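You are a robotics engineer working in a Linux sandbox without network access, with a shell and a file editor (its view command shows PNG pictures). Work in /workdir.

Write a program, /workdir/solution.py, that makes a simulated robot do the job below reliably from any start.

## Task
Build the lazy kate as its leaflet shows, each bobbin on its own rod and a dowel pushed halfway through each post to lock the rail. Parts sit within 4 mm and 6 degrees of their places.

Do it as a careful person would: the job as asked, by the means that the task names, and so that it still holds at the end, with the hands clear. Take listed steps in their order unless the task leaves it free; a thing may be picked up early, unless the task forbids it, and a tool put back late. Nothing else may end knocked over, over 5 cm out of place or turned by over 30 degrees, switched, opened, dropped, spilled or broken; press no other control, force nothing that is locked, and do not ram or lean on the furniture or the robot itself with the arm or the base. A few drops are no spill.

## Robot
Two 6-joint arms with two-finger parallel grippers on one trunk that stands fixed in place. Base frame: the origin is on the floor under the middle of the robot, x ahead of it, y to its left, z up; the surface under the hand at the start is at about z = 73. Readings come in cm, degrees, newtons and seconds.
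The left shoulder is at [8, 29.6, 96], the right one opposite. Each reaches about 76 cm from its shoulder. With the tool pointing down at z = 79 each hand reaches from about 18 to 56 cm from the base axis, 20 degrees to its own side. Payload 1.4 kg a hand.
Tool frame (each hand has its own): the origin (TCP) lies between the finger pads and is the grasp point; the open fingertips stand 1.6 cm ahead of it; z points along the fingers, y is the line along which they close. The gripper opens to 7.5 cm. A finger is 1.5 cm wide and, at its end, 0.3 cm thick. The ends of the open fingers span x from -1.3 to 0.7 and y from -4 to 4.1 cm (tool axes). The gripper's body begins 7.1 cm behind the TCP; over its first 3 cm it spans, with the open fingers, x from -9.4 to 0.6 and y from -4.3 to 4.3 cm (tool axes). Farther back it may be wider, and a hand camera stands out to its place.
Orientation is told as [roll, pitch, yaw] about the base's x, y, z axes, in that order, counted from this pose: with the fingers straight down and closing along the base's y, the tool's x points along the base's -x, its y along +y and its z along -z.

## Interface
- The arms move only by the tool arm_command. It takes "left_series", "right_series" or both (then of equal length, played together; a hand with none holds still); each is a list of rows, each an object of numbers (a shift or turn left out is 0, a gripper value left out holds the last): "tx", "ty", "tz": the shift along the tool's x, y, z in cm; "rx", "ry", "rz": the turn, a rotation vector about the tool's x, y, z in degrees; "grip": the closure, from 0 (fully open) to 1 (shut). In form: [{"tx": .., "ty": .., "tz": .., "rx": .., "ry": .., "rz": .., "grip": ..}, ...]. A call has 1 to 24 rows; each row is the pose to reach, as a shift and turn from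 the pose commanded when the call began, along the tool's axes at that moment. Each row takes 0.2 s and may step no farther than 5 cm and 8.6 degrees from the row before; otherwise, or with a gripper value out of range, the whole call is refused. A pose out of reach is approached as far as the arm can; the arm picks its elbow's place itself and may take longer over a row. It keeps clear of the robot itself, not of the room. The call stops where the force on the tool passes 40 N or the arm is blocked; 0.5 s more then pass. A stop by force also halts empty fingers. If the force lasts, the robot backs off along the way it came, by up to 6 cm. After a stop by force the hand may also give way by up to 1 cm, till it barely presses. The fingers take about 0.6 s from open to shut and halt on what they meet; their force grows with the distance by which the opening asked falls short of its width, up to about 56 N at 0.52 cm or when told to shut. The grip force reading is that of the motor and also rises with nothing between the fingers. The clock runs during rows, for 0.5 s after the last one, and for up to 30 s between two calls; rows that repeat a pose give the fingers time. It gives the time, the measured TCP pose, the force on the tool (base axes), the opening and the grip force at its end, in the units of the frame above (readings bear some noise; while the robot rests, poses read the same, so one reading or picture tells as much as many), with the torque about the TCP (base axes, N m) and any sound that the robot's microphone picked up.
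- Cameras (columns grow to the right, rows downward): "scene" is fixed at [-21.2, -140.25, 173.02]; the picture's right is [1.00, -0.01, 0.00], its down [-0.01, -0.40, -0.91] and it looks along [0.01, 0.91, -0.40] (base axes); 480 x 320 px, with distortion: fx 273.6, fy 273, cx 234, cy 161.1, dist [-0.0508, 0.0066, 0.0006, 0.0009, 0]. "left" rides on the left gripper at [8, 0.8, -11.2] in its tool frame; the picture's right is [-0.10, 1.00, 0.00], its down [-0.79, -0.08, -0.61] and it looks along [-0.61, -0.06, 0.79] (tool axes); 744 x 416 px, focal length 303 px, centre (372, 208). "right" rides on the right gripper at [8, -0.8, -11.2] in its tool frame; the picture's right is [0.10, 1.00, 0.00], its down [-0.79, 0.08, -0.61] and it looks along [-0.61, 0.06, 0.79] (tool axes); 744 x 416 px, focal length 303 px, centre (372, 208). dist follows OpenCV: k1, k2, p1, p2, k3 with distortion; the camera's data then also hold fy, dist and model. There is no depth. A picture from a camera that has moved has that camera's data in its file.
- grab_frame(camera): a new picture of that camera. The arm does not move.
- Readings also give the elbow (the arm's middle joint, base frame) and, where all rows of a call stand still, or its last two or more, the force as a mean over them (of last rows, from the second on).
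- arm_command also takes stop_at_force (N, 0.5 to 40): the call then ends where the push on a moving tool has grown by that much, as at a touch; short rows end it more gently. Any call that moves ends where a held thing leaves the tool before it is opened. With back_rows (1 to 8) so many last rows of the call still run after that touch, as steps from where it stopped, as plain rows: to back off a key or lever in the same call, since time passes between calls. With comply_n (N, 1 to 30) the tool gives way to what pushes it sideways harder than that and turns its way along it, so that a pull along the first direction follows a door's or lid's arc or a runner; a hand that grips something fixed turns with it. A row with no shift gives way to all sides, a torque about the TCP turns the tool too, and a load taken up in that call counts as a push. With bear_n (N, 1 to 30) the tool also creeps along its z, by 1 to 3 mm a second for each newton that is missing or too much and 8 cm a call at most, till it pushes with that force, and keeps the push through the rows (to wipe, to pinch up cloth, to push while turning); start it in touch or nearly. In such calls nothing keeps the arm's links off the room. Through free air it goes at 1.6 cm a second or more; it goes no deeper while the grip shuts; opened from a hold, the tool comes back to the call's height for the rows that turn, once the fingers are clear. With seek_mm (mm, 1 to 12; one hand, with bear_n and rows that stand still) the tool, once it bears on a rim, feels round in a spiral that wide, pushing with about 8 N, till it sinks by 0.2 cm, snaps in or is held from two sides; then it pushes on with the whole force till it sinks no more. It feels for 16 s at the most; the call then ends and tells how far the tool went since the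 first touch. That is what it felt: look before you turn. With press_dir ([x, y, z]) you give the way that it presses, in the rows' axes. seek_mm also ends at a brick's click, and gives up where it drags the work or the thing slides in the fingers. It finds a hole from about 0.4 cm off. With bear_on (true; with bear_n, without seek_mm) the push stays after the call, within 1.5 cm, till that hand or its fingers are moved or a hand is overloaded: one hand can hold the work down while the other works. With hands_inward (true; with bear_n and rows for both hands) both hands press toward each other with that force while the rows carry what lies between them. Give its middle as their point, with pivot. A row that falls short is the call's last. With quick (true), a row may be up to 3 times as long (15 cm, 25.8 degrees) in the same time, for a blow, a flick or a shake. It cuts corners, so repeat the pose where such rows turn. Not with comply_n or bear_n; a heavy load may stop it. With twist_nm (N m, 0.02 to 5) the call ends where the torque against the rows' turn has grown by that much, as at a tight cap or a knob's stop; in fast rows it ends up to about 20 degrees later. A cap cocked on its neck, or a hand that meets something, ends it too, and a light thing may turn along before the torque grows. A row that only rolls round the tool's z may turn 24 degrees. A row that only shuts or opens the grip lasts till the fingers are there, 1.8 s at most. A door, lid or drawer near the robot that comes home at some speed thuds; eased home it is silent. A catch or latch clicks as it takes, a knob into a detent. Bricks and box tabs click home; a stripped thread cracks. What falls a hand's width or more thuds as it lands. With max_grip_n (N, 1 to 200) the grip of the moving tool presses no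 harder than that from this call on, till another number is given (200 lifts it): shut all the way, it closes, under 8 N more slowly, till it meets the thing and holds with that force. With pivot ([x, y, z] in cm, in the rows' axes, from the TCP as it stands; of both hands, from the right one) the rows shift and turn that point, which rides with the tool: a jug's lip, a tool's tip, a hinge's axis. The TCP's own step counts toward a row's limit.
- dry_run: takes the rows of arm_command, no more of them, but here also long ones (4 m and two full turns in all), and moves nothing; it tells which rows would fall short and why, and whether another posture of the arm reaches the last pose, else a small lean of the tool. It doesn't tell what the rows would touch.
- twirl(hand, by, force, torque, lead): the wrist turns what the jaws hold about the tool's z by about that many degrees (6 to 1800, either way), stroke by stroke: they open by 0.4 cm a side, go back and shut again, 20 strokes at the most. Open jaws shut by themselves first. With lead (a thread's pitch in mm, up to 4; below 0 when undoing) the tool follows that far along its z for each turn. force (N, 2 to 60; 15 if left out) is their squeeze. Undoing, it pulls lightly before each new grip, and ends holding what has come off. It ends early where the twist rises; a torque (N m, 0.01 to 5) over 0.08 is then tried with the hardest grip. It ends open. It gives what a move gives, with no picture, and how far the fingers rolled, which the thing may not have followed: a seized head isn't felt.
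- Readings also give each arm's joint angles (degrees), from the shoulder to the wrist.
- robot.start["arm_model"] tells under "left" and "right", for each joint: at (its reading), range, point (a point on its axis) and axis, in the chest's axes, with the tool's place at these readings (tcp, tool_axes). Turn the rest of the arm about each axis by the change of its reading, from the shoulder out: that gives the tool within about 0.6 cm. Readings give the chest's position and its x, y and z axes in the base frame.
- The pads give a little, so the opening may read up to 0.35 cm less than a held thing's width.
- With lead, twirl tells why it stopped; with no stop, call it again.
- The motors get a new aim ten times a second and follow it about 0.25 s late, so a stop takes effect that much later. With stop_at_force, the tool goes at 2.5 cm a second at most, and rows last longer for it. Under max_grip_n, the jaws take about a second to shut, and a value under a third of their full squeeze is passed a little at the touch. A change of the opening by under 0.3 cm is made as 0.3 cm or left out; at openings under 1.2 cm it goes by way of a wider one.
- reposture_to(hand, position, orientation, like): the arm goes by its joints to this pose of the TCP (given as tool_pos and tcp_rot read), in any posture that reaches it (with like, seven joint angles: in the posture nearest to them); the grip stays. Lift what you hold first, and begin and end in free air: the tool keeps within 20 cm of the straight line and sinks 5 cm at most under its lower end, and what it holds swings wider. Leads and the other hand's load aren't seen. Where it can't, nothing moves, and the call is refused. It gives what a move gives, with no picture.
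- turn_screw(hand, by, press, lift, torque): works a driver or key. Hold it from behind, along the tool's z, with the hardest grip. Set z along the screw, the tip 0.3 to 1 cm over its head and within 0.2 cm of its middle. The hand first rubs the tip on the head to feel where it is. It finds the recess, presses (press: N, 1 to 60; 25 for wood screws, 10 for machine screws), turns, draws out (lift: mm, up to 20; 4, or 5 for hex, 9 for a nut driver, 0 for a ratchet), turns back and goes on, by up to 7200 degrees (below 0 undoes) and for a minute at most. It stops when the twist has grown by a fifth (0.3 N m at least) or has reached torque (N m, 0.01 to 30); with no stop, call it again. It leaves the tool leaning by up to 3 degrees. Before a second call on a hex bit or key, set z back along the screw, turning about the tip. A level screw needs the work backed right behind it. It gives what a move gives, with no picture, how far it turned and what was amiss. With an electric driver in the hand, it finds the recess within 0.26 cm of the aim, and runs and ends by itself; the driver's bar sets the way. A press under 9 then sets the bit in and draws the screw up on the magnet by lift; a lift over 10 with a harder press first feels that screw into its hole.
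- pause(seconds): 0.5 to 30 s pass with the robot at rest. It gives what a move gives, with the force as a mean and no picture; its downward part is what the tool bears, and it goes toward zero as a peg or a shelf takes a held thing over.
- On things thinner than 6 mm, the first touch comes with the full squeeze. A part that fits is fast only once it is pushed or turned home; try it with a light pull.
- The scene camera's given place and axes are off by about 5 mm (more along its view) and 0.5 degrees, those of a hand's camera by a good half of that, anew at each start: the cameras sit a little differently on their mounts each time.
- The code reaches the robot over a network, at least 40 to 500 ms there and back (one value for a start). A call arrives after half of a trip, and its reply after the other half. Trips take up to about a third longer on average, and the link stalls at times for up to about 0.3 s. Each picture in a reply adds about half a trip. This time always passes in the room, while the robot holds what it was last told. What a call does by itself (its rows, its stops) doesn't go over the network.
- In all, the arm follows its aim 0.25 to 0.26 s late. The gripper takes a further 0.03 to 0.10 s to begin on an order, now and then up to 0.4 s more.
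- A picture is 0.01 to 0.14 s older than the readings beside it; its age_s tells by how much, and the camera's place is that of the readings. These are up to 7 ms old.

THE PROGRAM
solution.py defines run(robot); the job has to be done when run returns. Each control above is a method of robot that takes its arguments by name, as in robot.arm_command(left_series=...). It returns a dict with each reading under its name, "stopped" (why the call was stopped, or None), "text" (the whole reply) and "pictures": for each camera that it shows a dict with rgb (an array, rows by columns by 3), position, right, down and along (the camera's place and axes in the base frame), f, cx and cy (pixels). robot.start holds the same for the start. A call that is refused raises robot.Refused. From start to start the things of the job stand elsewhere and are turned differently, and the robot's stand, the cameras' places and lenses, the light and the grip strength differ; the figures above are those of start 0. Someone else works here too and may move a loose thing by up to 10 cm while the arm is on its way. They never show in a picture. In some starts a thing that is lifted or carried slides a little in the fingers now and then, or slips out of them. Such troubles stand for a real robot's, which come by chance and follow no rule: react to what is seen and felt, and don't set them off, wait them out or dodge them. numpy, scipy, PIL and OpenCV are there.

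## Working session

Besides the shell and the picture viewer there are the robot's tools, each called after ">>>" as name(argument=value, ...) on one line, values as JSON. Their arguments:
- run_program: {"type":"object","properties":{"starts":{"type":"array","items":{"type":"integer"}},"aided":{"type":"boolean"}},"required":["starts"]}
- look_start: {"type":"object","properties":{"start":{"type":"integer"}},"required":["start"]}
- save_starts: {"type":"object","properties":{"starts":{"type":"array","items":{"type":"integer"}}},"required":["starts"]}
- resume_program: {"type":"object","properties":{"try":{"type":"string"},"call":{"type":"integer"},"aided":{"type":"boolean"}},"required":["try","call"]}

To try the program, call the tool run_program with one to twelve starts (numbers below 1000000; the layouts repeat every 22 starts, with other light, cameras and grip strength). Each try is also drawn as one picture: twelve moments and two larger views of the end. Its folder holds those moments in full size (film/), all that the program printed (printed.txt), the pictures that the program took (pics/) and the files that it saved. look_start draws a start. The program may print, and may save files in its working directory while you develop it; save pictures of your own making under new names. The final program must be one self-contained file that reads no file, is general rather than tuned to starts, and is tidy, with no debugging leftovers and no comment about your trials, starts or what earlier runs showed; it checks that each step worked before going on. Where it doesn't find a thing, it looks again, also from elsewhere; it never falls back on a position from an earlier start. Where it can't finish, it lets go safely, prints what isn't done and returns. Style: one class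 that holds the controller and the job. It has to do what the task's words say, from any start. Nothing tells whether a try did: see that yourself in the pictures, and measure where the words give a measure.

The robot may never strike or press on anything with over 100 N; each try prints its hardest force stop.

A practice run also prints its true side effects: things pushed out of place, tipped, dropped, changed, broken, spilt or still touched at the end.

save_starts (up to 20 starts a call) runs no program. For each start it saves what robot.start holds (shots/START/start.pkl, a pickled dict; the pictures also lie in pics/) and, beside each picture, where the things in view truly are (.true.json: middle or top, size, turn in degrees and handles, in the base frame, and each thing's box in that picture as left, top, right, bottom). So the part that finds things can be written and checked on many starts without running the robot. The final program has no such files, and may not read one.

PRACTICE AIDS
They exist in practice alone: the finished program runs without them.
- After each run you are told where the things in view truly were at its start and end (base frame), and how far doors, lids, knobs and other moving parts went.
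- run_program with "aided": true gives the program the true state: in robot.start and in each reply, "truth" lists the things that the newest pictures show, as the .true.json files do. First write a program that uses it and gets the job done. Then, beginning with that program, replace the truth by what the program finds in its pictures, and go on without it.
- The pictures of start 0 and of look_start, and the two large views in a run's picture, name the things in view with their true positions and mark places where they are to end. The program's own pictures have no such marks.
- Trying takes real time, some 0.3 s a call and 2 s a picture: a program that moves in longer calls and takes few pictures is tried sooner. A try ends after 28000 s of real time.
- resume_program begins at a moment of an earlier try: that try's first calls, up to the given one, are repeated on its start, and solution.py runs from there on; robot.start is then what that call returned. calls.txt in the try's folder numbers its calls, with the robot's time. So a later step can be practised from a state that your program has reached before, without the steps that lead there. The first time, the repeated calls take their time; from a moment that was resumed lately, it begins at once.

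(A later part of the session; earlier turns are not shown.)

```bash
cd /workdir && cat src/e_errors.py src/e_parts.py
```

```text
# ---------------------------------------------------------------- where an arm truly is

# An arm's errors, six numbers each: its foot's pose, joint offsets, flex, backlash, passing joint errors,
# the tool's pose on the wrist, and the pose of the held part in the fingers.
FOOT, JOINT_TERMS, PASSING, BEND, HOLD = slice(0, 6), slice(6, 30), slice(24, 30), slice(30, 36), slice(36, 42)
ERROR_SPREAD = np.array([[3, 3, 2, 1.2, 1.2, 3], [2.5] * 6, [0.01, 0.15, 0.2, 0.5, 0.5, 0.3], [0.1] * 6,
                         [0.08, 0.08, 0.1, 0.15, 0.15, 0.15], [0.25, 0.25, 0.25, 0.4, 0.4, 0.4], [0.01] * 6]).ravel()
USUAL_TERMS = np.array([[0] * 6, [0, 0.12, 0.15, 0.6, 0.6, 0], [-0.1] * 6, [0] * 6], float)
PICTURE_NOISE = spread_of(0.02, 0.05)


def read_pose(reply, side):
    axes = Rotation.from_euler('xyz', reply[side + '_tcp_rot'], degrees=True).as_matrix()
    return pose(reply[side + '_tool_pos'], axes @ TOOL_DOWN)


def make_arm(start, side):
    linkage = make_linkage(start['arm_model'][side], np.array(start['chest position']))
    read = read_pose(start, side)
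    camera = inverse(read) @ make_view(start['pictures'][side]).frame
    arm = SimpleNamespace(side=side, linkage=linkage, read=read, read_joints=backward(linkage, read),
                          read_camera=camera, camera=camera, gap=start[side + '_finger_gap'], sense=np.zeros(6),
                          foot=np.eye(4), terms=USUAL_TERMS.copy(), bend=np.eye(4), hold=np.eye(4), part=None,
                          width=0.0, home=None,
                          spread=np.diag(ERROR_SPREAD ** 2))
    locate(arm)
    return arm


def error_factors(arm, joints):
    """What each of the joint terms is multiplied by in a posture."""
    return np.array([np.ones(6), sag_torques(*forward(arm.linkage, joints)[1:]), arm.sense, np.ones(6)])


def locate(arm):
    """Works out the true joints and tool pose from the readings, and carries the held part along."""
    arm.joints = arm.read_joints + (arm.terms * error_factors(arm, arm.read_joints)).sum(0)
    arm.tool = tool_at(arm, arm.joints)
    if arm.part:
        arm.part.frame = arm.tool @ arm.hold


def tool_at(arm, joints):
    return arm.foot @ forward(arm.linkage, joints)[0] @ arm.bend


def joints_for(arm, tools):
    return backward(arm.linkage, inverse(arm.foot) @ tools @ inverse(arm.bend))


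def reading_for(arm, joints):
    """The pose that the tool would read in a true posture."""
    guess = joints - arm.joints + arm.read_joints
    return forward(arm.linkage, joints - (arm.terms * error_factors(arm, guess)).sum(0))[0]


def follow(arm, read):
    """Takes in a new reading. The farther the arm went, the less is left of its passing errors."""
    joints = backward(arm.linkage, read)
    step = joints - arm.read_joints
    arm.read, arm.read_joints, arm.sense = read, joints, np.clip(arm.sense + step / 0.2, -1, 1)
    keep = np.ones(len(ERROR_SPREAD))
    keep[PASSING] = np.exp(-np.abs(step).sum() / 60 - np.minimum(np.abs(step), 1) / 8)
    arm.terms[3] *= keep[PASSING]
    arm.spread = arm.spread * np.outer(keep, keep) + np.diag((1 - keep ** 2) * ERROR_SPREAD ** 2)
    locate(arm)


def error_slopes(arm, centre, of_arm=1.0, of_hold=0.0):
    """The twist about a point that each error gives the tool (of_arm) and a part within the fingers (of_hold)."""
    def screws(points, axes):
        return np.hstack([np.radians(cross(axes, centre - points)), axes]).T

    def free(frame):
        return np.hstack([np.vstack([frame[:3, :3], np.zeros((3, 3))]), screws(frame[:3, 3], frame[:3, :3].T)])

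    points, axes = forward(arm.linkage, arm.joints)[1:]
    joints = screws(carry(arm.foot, points), axes @ arm.foot[:3, :3].T)
    own = np.hstack([free(np.eye(4)), *[joints * factor for factor in error_factors(arm, arm.read_joints)],
                     free(arm.tool)])
    return np.hstack([of_arm * own, of_hold * free(arm.tool)])


def absorb(arm, slopes, twist, prior, posterior, trust=0.15):
    """Kalman update of an arm's errors by a fit that went from a prior to a posterior spread and found a twist."""
    seen = trust * (np.linalg.inv(posterior) - np.linalg.inv(prior))
    soften = np.linalg.inv(np.eye(6) + seen @ PICTURE_NOISE)
    seen, pull = soften @ seen, trust * soften @ np.linalg.solve(posterior, twist)
    gain = arm.spread @ slopes.T @ np.linalg.inv(np.eye(6) + seen @ slopes @ arm.spread @ slopes.T)
    step = gain @ pull
    spread = arm.spread - gain @ seen @ slopes @ arm.spread
    arm.spread = (spread + spread.T) / 2
    arm.terms += step[JOINT_TERMS].reshape(4, 6)
    arm.foot = twisted(arm.foot, step[FOOT], np.zeros(3))
    arm.bend = arm.bend @ twisted(np.eye(4), step[BEND], np.zeros(3))
    arm.hold = twisted(arm.hold, step[HOLD], np.zeros(3))
    locate(arm)


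def hold_spread(shift, angle):
    """How a part may move between the pads, which fix it in three ways of the six."""
    return spread_of((shift, 0.04, shift), (0.8, angle, 0.8))


def set_hold(arm, frame, shift, angle):
    """Takes the held part to lie at a pose, give or take a shift and an angle."""
    arm.hold, arm.part.frame = inverse(arm.tool) @ frame, frame
    arm.spread[HOLD], arm.spread[:, HOLD] = 0, 0
    arm.spread[HOLD, HOLD] = hold_spread(shift, angle)


def grips_width(arm, width):
    """Whether the fingers' gap fits a thing of that width."""
    return width - 0.5 < arm.gap < width + 0.35


def load_balls(arm):
    """Balls that fill the held part, in the tool's frame. None for an empty hand."""
    return place_balls(arm.hold, shape_balls(arm.part.solids)) if arm.part else None


def arm_balls(arm, joints, gap, load=None):
    """Balls that cover an arm, and a load, in each of some true postures."""
    tools, points, _ = forward(arm.linkage, joints)
    tools = arm.foot @ tools @ arm.bend
    groups = [place_balls(tools, hand_balls(gap)), link_balls(carry(arm.foot, points))]
    return np.concatenate(groups if load is None else groups + [place_balls(tools, load)], -2)


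def own_balls(arm):
    return arm_balls(arm, arm.joints, arm.gap, load_balls(arm))


# ---------------------------------------------------------------- the loose parts

def grips_at(spots, depths, tilts, sides):
    """Grips as (tool pose in the part's frame, width, merit).

    spots: (y, z, merit); depths: (how far the spot lies ahead of the TCP, merit);
    tilts of the tool from the part's z: (degrees, merit); sides: (heading, width).
    """
    return [(pose((0, y, z), tool_axes(tilt, heading)) @ pose((0, 0, -ahead)), width, bonus + firmness + liking)
            for y, z, bonus in spots for ahead, firmness in depths for tilt, liking in tilts for heading, width in sides]


def traits(solids, grips, ups, depth, turns=24, flips=False, force=200, lift=3.0, drops=(0.0,)):
    """What sets one kind of part apart.

    ups: which of its axes may point up when it lies loose; depth: how far it slides from its host's mouth to its seat;
    turns, flips: it looks the same after so many turns about its z, and end for end; force: the grip it is held with;
    lift: what clears its stand; drops: how far short of its seat the hand may let go.
    """
    length = max(solid.frame[2, 3] + solid.half[2] for solid in solids)
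    twins = [pose(axes=turn((0, 0, 360 * k / turns))) for k in range(turns)]
    twins += [twin @ pose((0, 0, length), FLIP) for twin in twins if flips]
    grips = [grip for grip in grips if clearance(place_balls(grip[0], HAND_BALLS), [body('', solids)]) > 0.4]
    poses, widths, merits = map(np.array, zip(*grips))
    return dict(solids=solids, colour=max(solids, key=lambda solid: solid.half.prod()).colour, length=length,
                middle=length / 2 * Z, twins=np.array(twins), round=turns > 2, ups=ups, depth=depth, force=force,
                lift=lift, drops=drops, grips=SimpleNamespace(poses=poses, widths=widths, merits=merits))


UPRIGHT = [(30, 0), (40, 0), (50, 0), (60, -0.3), (70, -0.8), (80, -1.5)]
KINDS = {
    'post': traits(POST, grips_at([(0, 9, 0), (0, 10.5, 0), (0, 12, -0.3)], [(0, 0), (0.8, -1)], UPRIGHT,
                                  [(0, 2.8), (90, 2.4)]), [X, Y], 1.8, turns=2),
    'rod': traits(ROD, grips_at([(0, 7, 0.3), (0, 8.5, 0), (0, 10, -0.3)], [(0, 0), (1.4, -2)], UPRIGHT, [(0, 0.8)]),
                  [X], 1.9, flips=True, lift=4.2),
    'washer': traits(WASHER, grips_at([(0, 0.25, 0)], [(1.0, 0), (1.5, -1.5)],
                                      [(0, -1), (15, 0), (25, 0), (35, 0), (45, 0), (55, -1)], [(0, 4.1)]),
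                     [Z], 13.1, flips=True, force=20, drops=(3, 4, 5, 6, 7, 8.5)),
    'rail': traits(RAIL, grips_at([(y, 0.6, -abs(y) / 4) for y in (-7, -3.5, 0, 3.5, 7)], [(1.0, 0), (1.3, -0.5)],
                                  [(tilt, 0) for tilt in (0, 15, 30, 45)], [(90, 3.0)]),
                   [Z, *unit(np.array([Z + 0.27 * X, Z - 0.27 * X]))], 3.4, turns=2, flips=True),
    'dowel': traits(DOWEL, grips_at([(0, 3.6, 0), (0, 5.6, 0)], [(0.9, 0), (1.4, -1.5)],
                                    [(-tilt, 0) for tilt in (45, 55, 65, 75, 90)], [(0, 0.7)]),
                    [X], 3.9, flips=True, drops=(0.0, 2.0)),
    'guide': traits(GUIDE, grips_at([(0, 4.5, 0), (0, 5.5, 0)], [(0, 0), (1.2, -1.5)], [(15, 0)] + UPRIGHT,
                                    [(0, 1.8), (90, 1.4)]), [X, Y], 1.5, turns=2),
    'peg': traits(PEG, grips_at([(0, 3.7, 0)], [(0.3, 0), (0.9, -1)], [(0, 0), (15, 0)] + UPRIGHT + [(100, -2), (120, -2),
                                                                                                  (150, -2)], [(0, 2.2)]),
                  [Z, X, -Z], 1.6),
    **{f'{colour} bobbin': traits(bobbin_shape(colour),
                                  grips_at([(0, 9.75, 0)], [(0, 0)], [(tilt, 0) for tilt in (25, 35, 45, 55, 65, 75)],
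                                           [(0, 5.5)]), [Z, X], 12.6, flips=True, force=40, drops=(0.1, 0.5, 1.0, 2.0))
       for colour in ('red', 'yellow', 'blue')},
}
IN_STAND = spread_of((0.15, 0.15, 0.03), (0.7, 0.7, 2))
LYING = spread_of((1, 1, 0.2), (2, 2, 10))
SHIFTED = spread_of((0.5, 0.5, 0.1), (1, 1, 3))


def make_part(name, stand, seat, hosts, loose=False):
    """A part with the pose that it should start in, the one that it must end in, and what it is joined to there.

    frame is where it is thought to be; rest and spread tell where it can be, given what it rests on.
    A loose part has no sure place and has to be found first.
    """
    return SimpleNamespace(name=name, frame=stand, rest=stand, spread=IN_STAND, seat=seat, hosts=hosts, loose=loose,
                           found=not loose, seated=False, **KINDS[name])


def list_steps(base):
    """The leaflet's steps, each as its parts in the order in which they are easiest to reach."""
    def row(y, z):
        return pose((ROW_X, y, z))

    rod_places = (-ROD_Y, 0, ROD_Y)
    posts = [make_part('post', pose((*stand, 0.2)), row(y, 0.6), [base]) for stand, y in zip(POST_STANDS, (-POST_Y, POST_Y))]
    rods = [make_part('rod', pose((*stand, 0)), row(y, 0.5), [base]) for stand, y in zip(ROD_STANDS, rod_places)]
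    washers = [make_part('washer', pose((*stand, 0.8)), row(y, BASE_TOP), [rod])
               for stand, y, rod in zip(WASHER_STANDS, rod_places, rods)]
    bobbins = [make_part(f'{colour} bobbin', pose((5, -30, 0)), row(rod_places[k], 2.9), [rods[k]], loose=True)
               for colour, k in (('yellow', 1), ('blue', 0), ('red', 2))]
    rail = make_part('rail', pose((*RAIL_STAND, 0.8)), row(0, 13.6), posts, loose=True)
    dowels = [make_part('dowel', pose((x + 3.2, y, 1.53), turn((0, -90, 0))),
                        post.seat @ pose((3.2, 0, CROSS_HOLE), turn((0, -90, 0))), [post])
              for (x, y), post in zip(DOWEL_STANDS, posts)]
    peg = make_part('peg', pose((*PEG_STAND, 0)), pose((*PEG_HOLE, 0.8)), [base], loose=True)
    guide = make_part('guide', pose((*GUIDE_STAND, 0.2)), pose((*GUIDE_HOLE, 0.9)), [base])
    return [posts, rods, washers, bobbins, [rail], dowels, [peg, guide]]


def meeting_points(part, height):
    """Where a part's foot, that far short of its seat, meets each of its hosts if they stand as drawn."""
    places = np.array([host.seat[:3, 3] for host in part.hosts])
    return carry(part.seat, height * Z) + places - places.mean(0)


def aim_for(part, height):
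    """The pose of a part that far short of its seat, shifted and turned along with its hosts."""
    drawn = meeting_points(part, height)
    actual = np.array([carry(host.frame @ inverse(host.seat), point) for host, point in zip(part.hosts, drawn)])
    skew = np.degrees(cross(unit(drawn[-1] - drawn[0]), unit(actual[-1] - actual[0])))
    return pose(actual.mean(0), turn(skew * Z) @ part.seat[:3, :3])


def misfit(part):
    """How far a part is short of its seat, how far beside its way there, and by what angle it is askew."""
    height = carry(inverse(aim_for(part, 0)) @ part.frame, part.middle)[2] - part.middle[2]
    aim = aim_for(part, np.clip(height, 0, part.depth))
    offset = carry(inverse(aim) @ part.frame, part.middle) - part.middle
    relative = (inverse(aim) @ part.frame @ part.twins)[:, :3, :3]
    cosine = relative[:, 2, 2] if part.round else (np.trace(relative, axis1=1, axis2=2) - 1) / 2
    return SimpleNamespace(height=np.clip(height, 0, part.depth) + offset[2], aside=np.hypot(*offset[:2]),
                           angle=np.degrees(np.arccos(np.clip(cosine.max(), -1, 1))))


def is_entered(part):
    off = misfit(part)
    return -3 < off.height < part.depth - 0.45 and off.aside < 1.2 and off.angle < 15


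def is_home(part):
    off = misfit(part)
    return abs(off.height) < 0.27 and off.aside < 0.3 + 0.03 * part.length and off.angle < 5.5


def pinched(tool, frame, grip):
    """The pose of a part, meant to be held by a grip, once the closing fingers have centred it."""
    hold = inverse(tool) @ frame
    off = twist_between(inverse(grip), hold, np.zeros(3))
    return tool @ twisted(inverse(grip), off * (1, 0, 1, 0, 1, 0), np.zeros(3))


def verdict(part, fit):
    """Whether a fit shows a part to be there; None where too little of it is in view. Steel mirrors what is near it."""
    if fit.count < 16:
        return None
    return bool(fit.share > (0.35 if part.colour == 'steel' else 0.52))


def extremes(part):
    """Points at a part's middle and near its ends."""
    solid = max(part.solids, key=lambda solid: solid.half.prod())
    reach = np.array([0, solid.half[1], part.length / 2]) - 0.2
    return carry(part.frame, part.middle + np.array([(0, 0, 0), (0, 1, 1), (0, -1, 1), (0, 1, -1), (0, -1, -1)]) * reach)


def shows(view, points, scene):
    """Which points a view shows from near enough, with nothing before them."""
    eye = view.frame[:3, 3]
    (pixels, depth), distance = project(view, points), np.linalg.norm(points - eye, axis=1)
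    return in_sight(view, pixels, 6) & (depth > 0) & (distance < 52) & (cast(scene, eye, unit(points - eye))[0] > distance - 1)


def corners_of(solid):
    """Points whose hull is a solid."""
    angles = np.radians(np.arange(0, 360, 22.5))
    ring = np.column_stack([np.cos(angles), np.sin(angles)]) if solid.kind == 'cylinder' else [(1, 1), (1, -1), (-1, -1), (-1, 1)]
    return carry(solid.frame, np.array([(x, y, z) for x, y in ring for z in (-1, 1)]) * solid.half)


def resting_poses(part, step):
    """The ways in which a part can lie on a level surface at z = 0, with its middle over the origin."""
    corners = np.vstack([corners_of(solid) for solid in part.solids]) - part.middle
    frames = []
    for up in part.ups:
        axes = Rotation.align_vectors([Z], [up])[0].as_matrix()
        span = 1 if part.round and abs(up[2]) == 1 else 180 if up[2] or part.twins[-1, 2, 2] < 0 else 360
        frames += [pose((0, 0, -(corners @ up).min()), turn((0, 0, yaw)) @ axes) @ pose(-part.middle)
                   for yaw in range(0, span, step)]
    return frames


def level_under(place, bodies):
    """The height of the surface under a place."""
    return 30 - cast(bodies, np.array([place[0], place[1], 30.0]), -Z[None])[0][0]


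def colour_gains(view, scene, colour):
    """For every second pixel, from -1 to 1: does it look more like a colour than like what the scene has there?"""
    tones, hidden = view.tone[::2, ::2], view.hidden[::2, ::2]
    pixels = 2 * np.indices(hidden.shape)[::-1].reshape(2, -1).T
    _, expected, owner = cast(scene, view.frame[:3, 3], rays_of(view, pixels))
    expected, owner = expected.reshape(tones.shape), owner.reshape(hidden.shape)
    usable = ~hidden & (owner >= 0) & ~np.all(expected == TONES['paper'], -1)
    if usable.sum() < 500:
        return np.zeros(hidden.shape, np.float32)
    on_mat = usable & np.all(expected == TONES['mat'], -1)
    tones = tones - np.median((tones - expected)[on_mat if on_mat.sum() > 500 else usable], 0)
    unlike_scene, unlike_colour = (np.linalg.norm((tones - other) * (0.8, 1, 1), axis=-1)
                                   for other in (expected, TONES[colour]))
    gains = np.clip(np.minimum(unlike_scene - unlike_colour, 0.65 - unlike_colour) / 0.2, -1, 1)
    border = cv2.morphologyEx(expected, cv2.MORPH_GRADIENT, np.ones((3, 3))).max(-1) > 0
    return np.where(usable & ~border, gains, 0).astype(np.float32)


def match_silhouette(view, part, frame, gains, reach):
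    """Slides a part's silhouette over the gains. Gives the best sum and the pixel where its middle then lies."""
    eye = carry(inverse(frame), view.frame[:3, 3])
    solids = sorted((solid for solid in part.solids if solid.colour != 'hole'),
                    key=lambda solid: -np.linalg.norm(solid.frame[:3, 3] - eye))
    hulls = [np.clip(project(view, carry(frame, corners_of(solid)))[0] / 2, -150, 500) for solid in solids]
    low, high = np.floor(np.vstack(hulls).min(0)).astype(int), np.ceil(np.vstack(hulls).max(0)).astype(int)
    mask = np.zeros((high - low + 1)[::-1], np.float32)
    for solid, hull in zip(solids, hulls):
        cv2.fillConvexPoly(mask, cv2.convexHull(((hull - low) * 8).astype(np.int32)), float(solid.colour == part.colour),
                           shift=3)
    window = cv2.warpAffine(gains, np.column_stack([np.eye(2), reach - low]), tuple((high - low + 1 + 2 * reach).tolist()))
    sums = cv2.matchTemplate(window, mask, cv2.TM_CCORR)
    sums *= 1 - 0.05 * (((np.indices(sums.shape) - reach) / reach) ** 2).sum(0)
    _, best, _, shift = cv2.minMaxLoc(sums)
    return best, project(view, carry(frame, part.middle))[0] + 2 * (np.array(shift) - reach)


def guess_poses(view, part, scene, ground):
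    """Resting poses of a part that would explain the patches of its colour in a view, the likeliest first."""
    gains, eye = colour_gains(view, scene, part.colour), view.frame[:3, 3]

    def laid(resting, pixel):
        ray, middle, level = rays_of(view, pixel), carry(resting, part.middle), 0.0
        for _ in range(2):
            place = eye + ray * (level + middle[2] - eye[2]) / min(ray[2], -0.15)
            level = np.clip(level_under(place, ground), -0.9, BASE_TOP)
        return shifted(resting, (place[0], place[1], level))

    _, _, boxes, centres = cv2.connectedComponentsWithStats((gains > 0.4).astype(np.uint8))
    guesses = []
    for box, centre in sorted(zip(boxes[1:], centres[1:]), key=lambda blob: -blob[0][4])[:4]:
        if box[4] < 12 or rays_of(view, 2 * centre)[2] > -0.3:
            continue
        rated = [(*match_silhouette(view, part, laid(resting, 2 * centre), gains, 6 + int(2 * part.length + box[2:4].max() // 3)), resting)
                 for resting in resting_poses(part, 10)]
        for _, pixel, resting in sorted(rated, key=lambda entry: -entry[0])[:4]:
            score, pixel = match_silhouette(view, part, laid(resting, pixel), gains, 5)
            guesses.append((score, laid(resting, pixel)))
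    return [frame for score, frame in sorted(guesses, key=lambda guess: -guess[0]) if score > 8]
```

```bash
cd /workdir && sed -n 268,300p src/c_vision.py; cat src/f_ctrl.py src/g_see.py
```

```text
    edges = outline(view, bodies, scene)
    if len(edges.points) < 20:
        return result
    right, down = best_shift(view, edges, search) / view.focal
    view.frame = view.frame @ pose(axes=turn(np.degrees([down, -right, 0]) * 0.85))
    for width in [w for w in (14, 9) if w < search] + [6, 4, 2.5, 2]:
        edges = outline(view, bodies, scene)
        if len(edges.points) < 20:
            break
        centre = view.frame[:3, 3]
        twist, result.spread, agree = fit_twist([(view, edges)], centre, -twist_between(guess, view.frame, centre),
                                                spread, width)
        view.frame = inverse(twisted(np.eye(4), twist, centre)) @ view.frame
        result.share, result.count = share_found([(view, edges)], agree)
    return result


def fit_body(views, thing, scene, frame, guess, spread):
    """Fits a body's pose to its edges in some views, beginning at a frame. spread, about its middle, holds it to a guess."""
    moved = body(thing.name, thing.solids, frame)
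    scene = without(scene, [thing]) + [moved]
    result = SimpleNamespace(share=0.0, count=0, spread=spread, frame=frame)
    for width in (7, 4.5, 3, 2, 2):
        sightings = [(view, outline(view, [moved], scene, 3.0)) for view in views]
        sightings = [(view, edges) for view, edges in sightings if len(edges.points) > 3]
        if not sightings:
            break
        centre = carry(moved.frame, thing.middle)
        offset = twist_between(guess, moved.frame, carry(guess, thing.middle))
        twist, result.spread, agree = fit_twist(sightings, centre, offset, spread, width)
        result.frame = moved.frame = twisted(moved.frame, twist, centre)
        result.share, result.count = share_found(sightings, agree)
    return result
class LazyKate:
    """The controller and the job. A step that does not work raises RuntimeError and is tried again."""

    def __init__(self, robot):
        self.robot = robot
        self.random = np.random.default_rng(0)
        self.left, self.right = self.arms = [make_arm(robot.start, side) for side in ('left', 'right')]
        for arm in self.arms:
            arm.foot = pose(-np.array(KIT_GUESS))
            locate(arm)
        self.board, self.table, self.leaflet = body('board', BOARD), body('table', TABLE), body('leaflet', LEAFLET)
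        self.base = SimpleNamespace(name='base', solids=BASE, frame=np.eye(4), rest=np.eye(4), seat=np.eye(4),
                                    middle=1.2 * Z, spread=spread_of((0.1, 0.1, 0.01), (0.05, 0.05, 0.4)), colour='pine')
        self.steps = list_steps(self.base)
        self.parts = [part for step in self.steps for part in step]
        self.unknown = [body('unknown things', [block('room', (0, 0, 8), (70, 150, 18))])]

    @property
    def scene(self):
        return [self.board, self.base, self.table, self.leaflet] + [part for part in self.parts if part.found]

    @property
    def missing(self):
        return [part for part in self.parts if not part.found]

    def other(self, arm):
        return self.right if arm is self.left else self.left

    # ------------------------------------------------------------ moving

    def command(self, arm, rows, **options):
        """Sends rows to one arm and takes in the readings. Gives the reason of a stop, if any."""
        try:
            reply = self.robot.arm_command(**{arm.side + '_series': rows}, **options)
        except self.robot.Refused as refusal:
            raise RuntimeError(f'a move was refused: {refusal}') from refusal
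        for each in self.arms:
            each.gap = reply[each.side + '_finger_gap']
            follow(each, read_pose(reply, each.side))
        self.trace(arm, rows, options, reply)
        for each in self.arms:
            if each.part and not grips_width(each, each.width):
                part, each.part = each.part, None
                part.found = False
                raise RuntimeError(f'the {part.name} slipped from the {each.side} hand')
        return reply['stopped']

    def play(self, arm, postures, rest=1, **options):
        """Runs through true postures, one a row."""
        aims = [reading_for(arm, joints) for joints in postures]
        aims += aims[-1:] * rest
        origin = arm.read
        for first in range(0, len(aims), 24):
            steps = [inverse(origin) @ aim for aim in aims[first:first + 24]]
            rows = [dict(zip(('tx', 'ty', 'tz', 'rx', 'ry', 'rz'), np.r_[step[:3, 3], turn_of(step)].tolist()))
                    for step in steps]
            stopped = self.command(arm, rows, **options)
            if stopped:
                return stopped
            origin = origin @ steps[-1]
        return None

    def slide(self, arm, tool, step=0.6, stir=0.0, **options):
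        """Moves the tool in a straight line, or circling round that line by stir."""
        start = arm.tool
        twist = twist_between(start, tool, start[:3, 3])
        count = max(int(np.ceil(max(np.linalg.norm(twist[:3]), np.linalg.norm(twist[3:]) / 2.5) / step)), 22 if stir else 1)
        shifts = stirring(count, stir, unit(twist[:3]))
        tools = [shifted(twisted(start, twist * (k + 1) / count, start[:3, 3]), shifts[k]) for k in range(count)]
        return self.play(arm, joints_for(arm, np.array(tools)), **options)

    def approach(self, arm, tool, way, beyond=0.0, stir=0.0, **options):
        """Backs off and comes up to a pose along a way: the joints' friction then leaves the same error each time."""
        marks = [-1.0, -1.5, -1.4, -1.1, -0.85, -0.6, -0.4, -0.2, 0.0]
        shifts = [way * mark for mark in marks]
        if stir:
            shifts += [way * 0.2, *(np.linspace(0.4, beyond - 0.15, 30)[:, None] * way + stirring(30, stir, way)), way * beyond]
        else:
            shifts += [way * mark for mark in np.linspace(0, beyond, int(beyond / 0.2) + 1)[1:]]
        return self.play(arm, joints_for(arm, np.array([shifted(tool, shift) for shift in shifts])), rest=0, **options)

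    def bear(self, arm, way, force, **options):
        """Pushes along a way with a force."""
        return self.command(arm, [{}] * 6, bear_n=force, press_dir=(way @ arm.tool[:3, :3]).tolist(), **options)

    def set_gap(self, arm, gap, force=200):
        if abs(gap - arm.gap) > 0.2:
            self.command(arm, [{'grip': float(np.clip(1 - gap / FULL_GAP, 0, 1))}], max_grip_n=force)

    def room_for(self, arm, joints, gap, skip=(), load=None):
        """For each posture, the clearance of an arm, and of a load, from the things."""
        things = without(self.scene, [*skip, arm.part]) + self.unknown + [body('trunk', TRUNK, arm.foot)]
        return clearance(arm_balls(arm, joints, gap, load), things)

    def find_route(self, arm, goal, floor):
        """Postures on a free way to a goal that keeps over a floor, by a lazily checked road map. None if there is none."""
        load, ends, others = load_balls(arm), np.array([arm.joints, goal]), own_balls(self.other(arm))

        def measure(joints):
            balls = arm_balls(arm, joints, arm.gap, load)
            room = np.minimum(self.room_for(arm, joints, arm.gap, load=load), ball_clearance(balls, others) - 2.5)
            return room, lowest(balls), tool_at(arm, joints)[:, :3, 3]

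        end_room, end_height, end_places = measure(ends)

        def free(joints):
            room, height, places = measure(joints)
            away = places[:, None] - end_places
            need = (end_room - 0.3 + 0.2 * np.linalg.norm(away, axis=-1)).min(1)
            climb = (end_height - 4 + 0.8 * np.linalg.norm(away[..., :2], axis=-1)).min(1)
            return (room > np.minimum(need, 2.5)) & (height > np.minimum(climb, floor))

        nodes, known = ends, {}
        lifts = np.array([(0, -a, -b, a + b - c, 0, 0) for a, b, c in ((8, 0, 0), (18, 0, 8), (30, -8, 15))])
        raised = (ends[:, None] + lifts).reshape(-1, 6)
        backed = [tool @ pose((0, 0, -back)) for tool in tool_at(arm, ends) for back in (4, 8)]
        risen = [shifted(tool, rise * Z) for tool in tool_at(arm, ends) for rise in (4, 8, 13)]
        seeds = np.vstack([raised, (raised[:3] + raised[3:]) / 2, joints_for(arm, np.array(backed + risen))])
        for spread in (0, 8, 16, 30):
            extra = np.repeat(seeds, 4, 0) + self.random.normal(0, spread, (4 * len(seeds), 6)) if spread else seeds
            extra = extra[joint_room(arm.linkage, extra) > 4]
            nodes = np.vstack([nodes, extra[free(extra)]]) if len(extra) else nodes
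            costs = np.linalg.norm((nodes[:, None] - nodes) * JOINT_LEVERS, axis=-1) + 5
            for (a, b), good in known.items():
                costs[a, b] = costs[b, a] = costs[a, b] if good else np.inf
            for _ in range(80):
                lengths, before = dijkstra(costs, indices=1, return_predecessors=True)
                if not np.isfinite(lengths[0]):
                    break
                path = [0]
                while path[-1] != 1:
                    path.append(before[path[-1]])
                for a, b in zip(path, path[1:]):
                    if (a, b) not in known:
                        known[a, b] = free(np.linspace(nodes[a], nodes[b], int(costs[a, b] / 1.2))).all()
                    if not known[a, b]:
                        costs[a, b] = costs[b, a] = np.inf
                        break
                else:
                    return nodes[path]
        return None

    def travel(self, arm, tool):
        """Takes the tool to a pose by a free way: over the loose things if it can, and slowly where it is tight."""
        goal = joints_for(arm, tool)
        if np.abs(goal - arm.joints).max() < 0.2:
            return
        route = self.find_route(arm, goal, LOOSE_HEIGHT)
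        if route is None:
            if not self.other(arm).part and tool is not arm.home:
                self.park(self.other(arm))
            route = self.find_route(arm, goal, -np.inf)
        if route is None:
            raise RuntimeError(f'there is no free way for the {arm.side} arm')
        postures = []
        for start, end in zip(route, route[1:]):
            fine = np.linspace(start, end, int(np.linalg.norm((end - start) * JOINT_LEVERS) / 0.5) + 2)
            tools = tool_at(arm, fine)
            room = self.room_for(arm, fine[::4], arm.gap, load=load_balls(arm)).repeat(4)[:len(fine) - 1]
            shifts = np.linalg.norm(np.diff(tools[:, :3, 3], axis=0), axis=1)
            turns = np.degrees(np.linalg.norm(np.diff(tools[:, :3, :3], axis=0), axis=(1, 2)) / np.sqrt(2))
            rows = np.r_[0, np.cumsum(np.maximum(shifts, turns / 1.8) / np.clip(0.8 + 0.55 * room, 1.0, 3.6))]
            marks = np.linspace(0, rows[-1], int(rows[-1]) + 2)[1:]
            postures += [start + (end - start) * share for share in np.interp(marks, rows, np.linspace(0, 1, len(rows)))]
        stopped = self.play(arm, postures, rest=2)
        if stopped or np.linalg.norm(arm.tool[:3, 3] - tool[:3, 3]) > 2.5:
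            raise RuntimeError(f'the {arm.side} arm did not arrive: {stopped}')

    def park(self, arm):
        side = 1 if arm is self.left else -1
        arm.home = arm.foot @ pose((28, 34 * side, 102), tool_axes(15, -10 * side))
        if np.linalg.norm(arm.tool[:3, 3] - arm.home[:3, 3]) > 2:
            self.travel(arm, arm.home)

    def make_way(self, arm, tools, gap):
        """Parks the other arm if it stands near some poses of this one."""
        balls = arm_balls(arm, joints_for(arm, np.array(tools)), gap, load_balls(arm))
        if ball_clearance(balls, own_balls(self.other(arm))).min() < 5:
            self.park(self.other(arm))

    # ------------------------------------------------------------ looking

    def snap(self, arm):
        """A picture from a hand's camera, with the fingers and the other arm masked."""
        view = make_view(self.robot.grab_frame(camera=arm.side)['pictures'][arm.side])
        follow(arm, view.frame @ inverse(arm.read_camera))
        view.arm, view.frame = arm, arm.tool @ arm.camera
        hide_fingers(view, arm.tool, arm.gap)
        other = self.other(arm)
        hide_balls(view, arm_balls(other, other.joints, other.gap))
        return view

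    def look(self, arm):
        """Takes a picture and corrects the arm's errors by the base and the stands in it."""
        view = self.snap(arm)
        self.anchor(arm, view)
        return view

    def anchor(self, arm, view):
        guess = view.frame = arm.tool @ arm.camera
        slopes = error_slopes(arm, guess[:3, 3])
        prior = 3 * slopes @ arm.spread @ slopes.T + spread_of(0.1, 0.3)
        search = np.clip(8 * np.sqrt(prior[3:, 3:].trace()), 8, 45)
        fit = fit_camera(view, [self.board, self.base], self.scene, prior, search)
        anchored = fit.share > 0.6 and fit.share * fit.count > 30
        twist = twist_between(guess, view.frame, guess[:3, 3])
        self.note('anchor', arm.side, round(fit.share, 2), fit.count, twist)
        if anchored:
            absorb(arm, slopes, twist, prior, fit.spread)
        else:
            view.frame = guess
        return anchored

    def vantage(self, arm, points, distances, merit=None, skip=(), blockers=None, avoid=None):
        """A free tool pose from which the camera shows some points well, and if it can the base too. None if there is none.

        merit rates the lines of sight; things in skip are seen through; blockers are balls that hide the points,
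        and avoid those that the arm keeps away from; both are the other arm if left out.
        """
        points = np.atleast_2d(points).astype(float)
        target = points.mean(0)
        axes = np.array([tool_axes(tilt, heading) for tilt in (-10, 5, 20, 35, 50, 65) for heading in range(-120, 121, 15)])
        spots = np.array([carry(arm.camera, unit(np.array([side, -0.3, 1])) * distance)
                          for side in (-0.45, 0, 0.45) for distance in distances])
        tools = np.tile(np.eye(4), (len(axes) * len(spots), 1, 1))
        tools[:, :3, :3] = axes.repeat(len(spots), 0)
        tools[:, :3, 3] = target - (spots @ axes.transpose(0, 2, 1)).reshape(-1, 3)
        tools = np.concatenate([arm.tool[None], tools])
        joints = joints_for(arm, tools)
        slack = joint_room(arm.linkage, joints)
        tools, joints, slack = tools[slack > 6], joints[slack > 6], slack[slack > 6]
        cameras = tools @ arm.camera
        eyes = cameras[:, :3, 3]

        def framed(places):
            local = (places - eyes[:, None]) @ cameras[:, :3, :3]
            across, down = np.abs(local[..., 0]) / local[..., 2], local[..., 1] / local[..., 2]
            between = across < (arm.gap / 2 - 0.9) / 14
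            return (local[..., 2] > 0) & (across < 1.1) & (down > -0.63) & ((down < -0.17) | between & (down < 0.25))

        seen = framed(points)
        blockers = own_balls(self.other(arm)) if blockers is None else blockers
        avoid = blockers if avoid is None else avoid
        for k, point in enumerate(points):
            rays, lengths = unit(eyes - point), np.linalg.norm(eyes - point, axis=1)
            along = np.clip(rays @ (blockers[:, :3] - point).T, 0, lengths[:, None])
            beside = np.linalg.norm(blockers[:, :3] - point, axis=1) ** 2 + along * (along - 2 * rays @ (blockers[:, :3] - point).T)
            seen[:, k] &= np.all(beside > (blockers[:, 3] + 0.3) ** 2, axis=1)
            seen[:, k] &= cast(without(self.scene, skip), point, rays)[0] > lengths
        corners = np.array([(x, y, BASE_TOP) for x in (-5.6, 5.6) for y in (-15.5, -5, 5, 15.5)])
        score = (10 * seen.mean(1) + 3 * np.sqrt(framed(corners).mean(1)) + np.minimum(slack, 15) / 15
                 - np.linalg.norm(eyes - target, axis=1) / 8 - np.linalg.norm((joints - arm.joints) * JOINT_LEVERS, axis=1) / 60)
        if merit:
            score += merit(unit(target - eyes))
        for batch in np.array_split(np.argsort(-score), len(score) // 40 + 1):
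            balls = arm_balls(arm, joints[batch], arm.gap)
            good = (self.room_for(arm, joints[batch], arm.gap) > 2.5) & (ball_clearance(balls, avoid) > 5.5)
            good &= seen[batch].any(1) & (lowest(balls) > LOOSE_HEIGHT + 1)
            if good.any():
                return tools[batch[np.argmax(good)]]
        return None

    def view_of(self, points, distances, shun=(), skip=()):
        """A view of some points by the nearer free hand that can show them, along none of some lines of sight."""
        def novelty(rays):
            return -sum(4 * np.exp(-(np.linalg.norm(rays - ray, axis=1) / 0.35) ** 2) for ray in shun) - 2 * rays[:, 2]

        target = np.mean(points, 0)
        arms = sorted(self.arms, key=lambda arm: np.linalg.norm(carry(arm.foot, arm.linkage.foot) - target))
        for arm in arms[::-1] if len(shun) % 3 == 2 else arms:
            tool = None if arm.part else self.vantage(arm, points, distances, novelty, skip)
            if tool is not None:
                self.travel(arm, tool)
                return self.look(arm)
        return None

    def find_kit(self):
        """Finds where each camera sits on its hand and where the kit lies."""
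        for arm in self.arms:
            self.set_gap(arm, FULL_GAP)
        for arm, side in zip(self.arms, (1, -1)):
            self.travel(arm, pose((-17, 24 * side, 27), tool_axes(5, -25 * side)))
        for arm, side in zip(self.arms, (1, -1)):
            for x, y, z, tilt, heading in ((-17, 24, 27, 5, -25), (-20, 20, 31, 12, -10), (-14, 28, 30, 0, -45)):
                self.travel(arm, pose((x, y * side, z), tool_axes(tilt, heading * side)))
                if self.find_base(arm):
                    break
            else:
                raise RuntimeError(f'the {arm.side} camera did not find the base')
        self.unknown = []

    def find_base(self, arm):
        view = self.snap(arm)
        mount = fit_mount([view, make_view(self.robot.start['pictures'][arm.side])], [arm.gap] * 2, arm.read_camera)
        arm.camera = arm.camera if mount is None else mount
        self.note('mount', arm.side, mount is not None, twist_between(arm.read_camera, arm.camera, arm.camera[:3, 3]))
        guess = view.frame = arm.tool @ arm.camera
        hide_fingers(view, arm.tool, arm.gap)
        best = (0.5, None)
        for shift in sorted(((x, y, 0) for x in range(-12, 13, 4) for y in range(-24, 25, 4)), key=np.linalg.norm):
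            view.frame = shifted(guess, shift)
            fit = fit_camera(view, [self.board, self.base], self.scene, spread_of(3, 3), 25)
            best = max(best, (fit.share * (fit.count > 150), view.frame), key=lambda pair: pair[0])
            if best[0] > 0.68:
                break
        self.note('kit', best[0], shift)
        if best[1] is None:
            return False
        shift = BASE_TOP * Z - carry(guess @ inverse(best[1]), BASE_TOP * Z)
        for each in self.arms if arm is self.left else [arm]:
            each.foot = shifted(each.foot, shift * (1, 1, 0))
            locate(each)
        return self.anchor(arm, view)

    def fit_resting(self, part, views, frame, rest, spread):
        slopes = error_slopes(views[0].arm, carry(frame, part.middle))
        prior = spread + 0.3 * slopes @ views[0].arm.spread @ slopes.T + spread_of(0.005, 0.02)
        return fit_body(views, part, self.scene, frame, rest, prior)

    def sight(self, part, views, spread=None):
        """Corrects the pose of a part that no hand holds. Tells whether it is there, or None if the views can't tell.

        With a spread, it is first looked for that far around.
        """
        frame = None if spread is None else scan_body(views, part, self.scene, carry(part.frame, part.middle), spread)
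        fit = self.fit_resting(part, views, part.frame if frame is None else frame, part.rest,
                               part.spread if spread is None else part.spread + 0.25 * spread)
        there = verdict(part, fit)
        self.note('sight', part.name, there, round(fit.share, 2), fit.count, twist_between(part.rest, fit.frame, carry(part.rest, part.middle)), 'scan' if frame is not None else '')
        if there:
            part.frame = fit.frame
        return there

    def sight_held(self, arm, view):
        """Corrects the pose of the part in a hand by that hand's own view or by the other's."""
        part = arm.part
        guess, centre = part.frame, carry(part.frame, part.middle)
        slopes = error_slopes(arm, centre, float(view.arm is not arm), 1.0)
        prior = 2 * slopes @ arm.spread @ slopes.T + spread_of(0.03, 0.1)
        fit = fit_body([view], part, self.scene, guess, guess, prior)
        there = verdict(part, fit)
        self.note('held', 'own' if view.arm is arm else 'witness', part.name, there, round(fit.share, 2), fit.count, twist_between(guess, fit.frame, centre))
        if there:
            absorb(arm, slopes, twist_between(guess, fit.frame, centre), prior, fit.spread)
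        return there

    def track_held(self, arm, views):
        """Finds how the part lies in the fingers now; it may have slid since it was last seen."""
        arm.spread[HOLD, HOLD] += spread_of((0.04, 0, 0.04), (0, 0.4, 0))
        to_kit = np.kron(np.eye(2), arm.tool[:3, :3])
        for shift, angle in ((0.6, 6), (1.0, 20), (2.0, 12), (0.6, 40)):
            frame = scan_body(views, arm.part, self.scene, arm.tool[:3, 3], to_kit @ hold_spread(shift, angle) @ to_kit.T)
            before = arm.hold, arm.spread.copy()
            if frame is not None:
                self.note('SLID', twist_between(arm.hold, inverse(arm.tool) @ frame, np.zeros(3)))
                set_hold(arm, frame, 0.3, 3)
            verdicts = [self.sight_held(arm, view) for view in views]
            if True in verdicts:
                return True
            arm.hold, arm.spread = before
            locate(arm)
        return False

    def detect(self, part, view):
        """Looks for a missing part anywhere in a view. Gives the best fit, if one is good."""
        if is_entered(SimpleNamespace(**{**vars(part), 'frame': part.frame})) and self.sight_seated(part, [view]):
            return
        guesses = guess_poses(view, part, self.scene, [self.board, self.base, self.table])[:4]
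        fits = [(self.fit_resting(part, [view], frame, frame, LYING), frame) for frame in guesses]
        self.note('detect', part.name, [(round(fit.share, 2), fit.count, carry(fit.frame, part.middle)) for fit, _ in fits])
        fits = [(fit, frame) for fit, frame in fits if verdict(part, fit)]
        if fits:
            fit, rest = max(fits, key=lambda pair: pair[0].count * (pair[0].share - 0.45))
            part.frame, part.rest, part.spread, part.found, part.loose = fit.frame, rest, LYING, True, True

    def search(self):
        """Looks over the table, from ever new places, until each missing part is found and has been seen whole."""
        spots = np.array([(x, y, 1.0) for x in range(-22, 23, 4) for y in range(-62, 47, 4)])
        lines = [[] for _ in spots]
        for _ in range(30):
            if not self.missing:
                return
            last = carry(self.missing[0].frame, self.missing[0].middle)
            cost = np.linalg.norm((spots - last)[:, :2], axis=1) + 35 * np.array([len(seen) for seen in lines])
            first = int(np.argmin(cost))
            near = (np.linalg.norm(spots - spots[first], axis=1) < 14) & (cost < cost[first] + 20)
            view = self.view_of(spots[near], (30, 37, 44), lines[first])
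            lines[first].append(-Z if view is None else unit(spots[first] - view.frame[:3, 3]))
            if view is None:
                continue
            for k in np.flatnonzero(shows(view, spots, self.scene)):
                if k != first:
                    lines[k].append(unit(spots[k] - view.frame[:3, 3]))
            candidates = self.missing
            for part in candidates:
                self.detect(part, view)
            for part in candidates:
                if part.found and not shows(view, extremes(part), without(self.scene, [part])).all():
                    closer = self.view_of(extremes(part), (24, 30, 37), skip=[part])
                    if closer is not None:
                        part.found = False
                        self.detect(part, closer)
        raise RuntimeError(f'the {self.missing[0].name} was not found')
```

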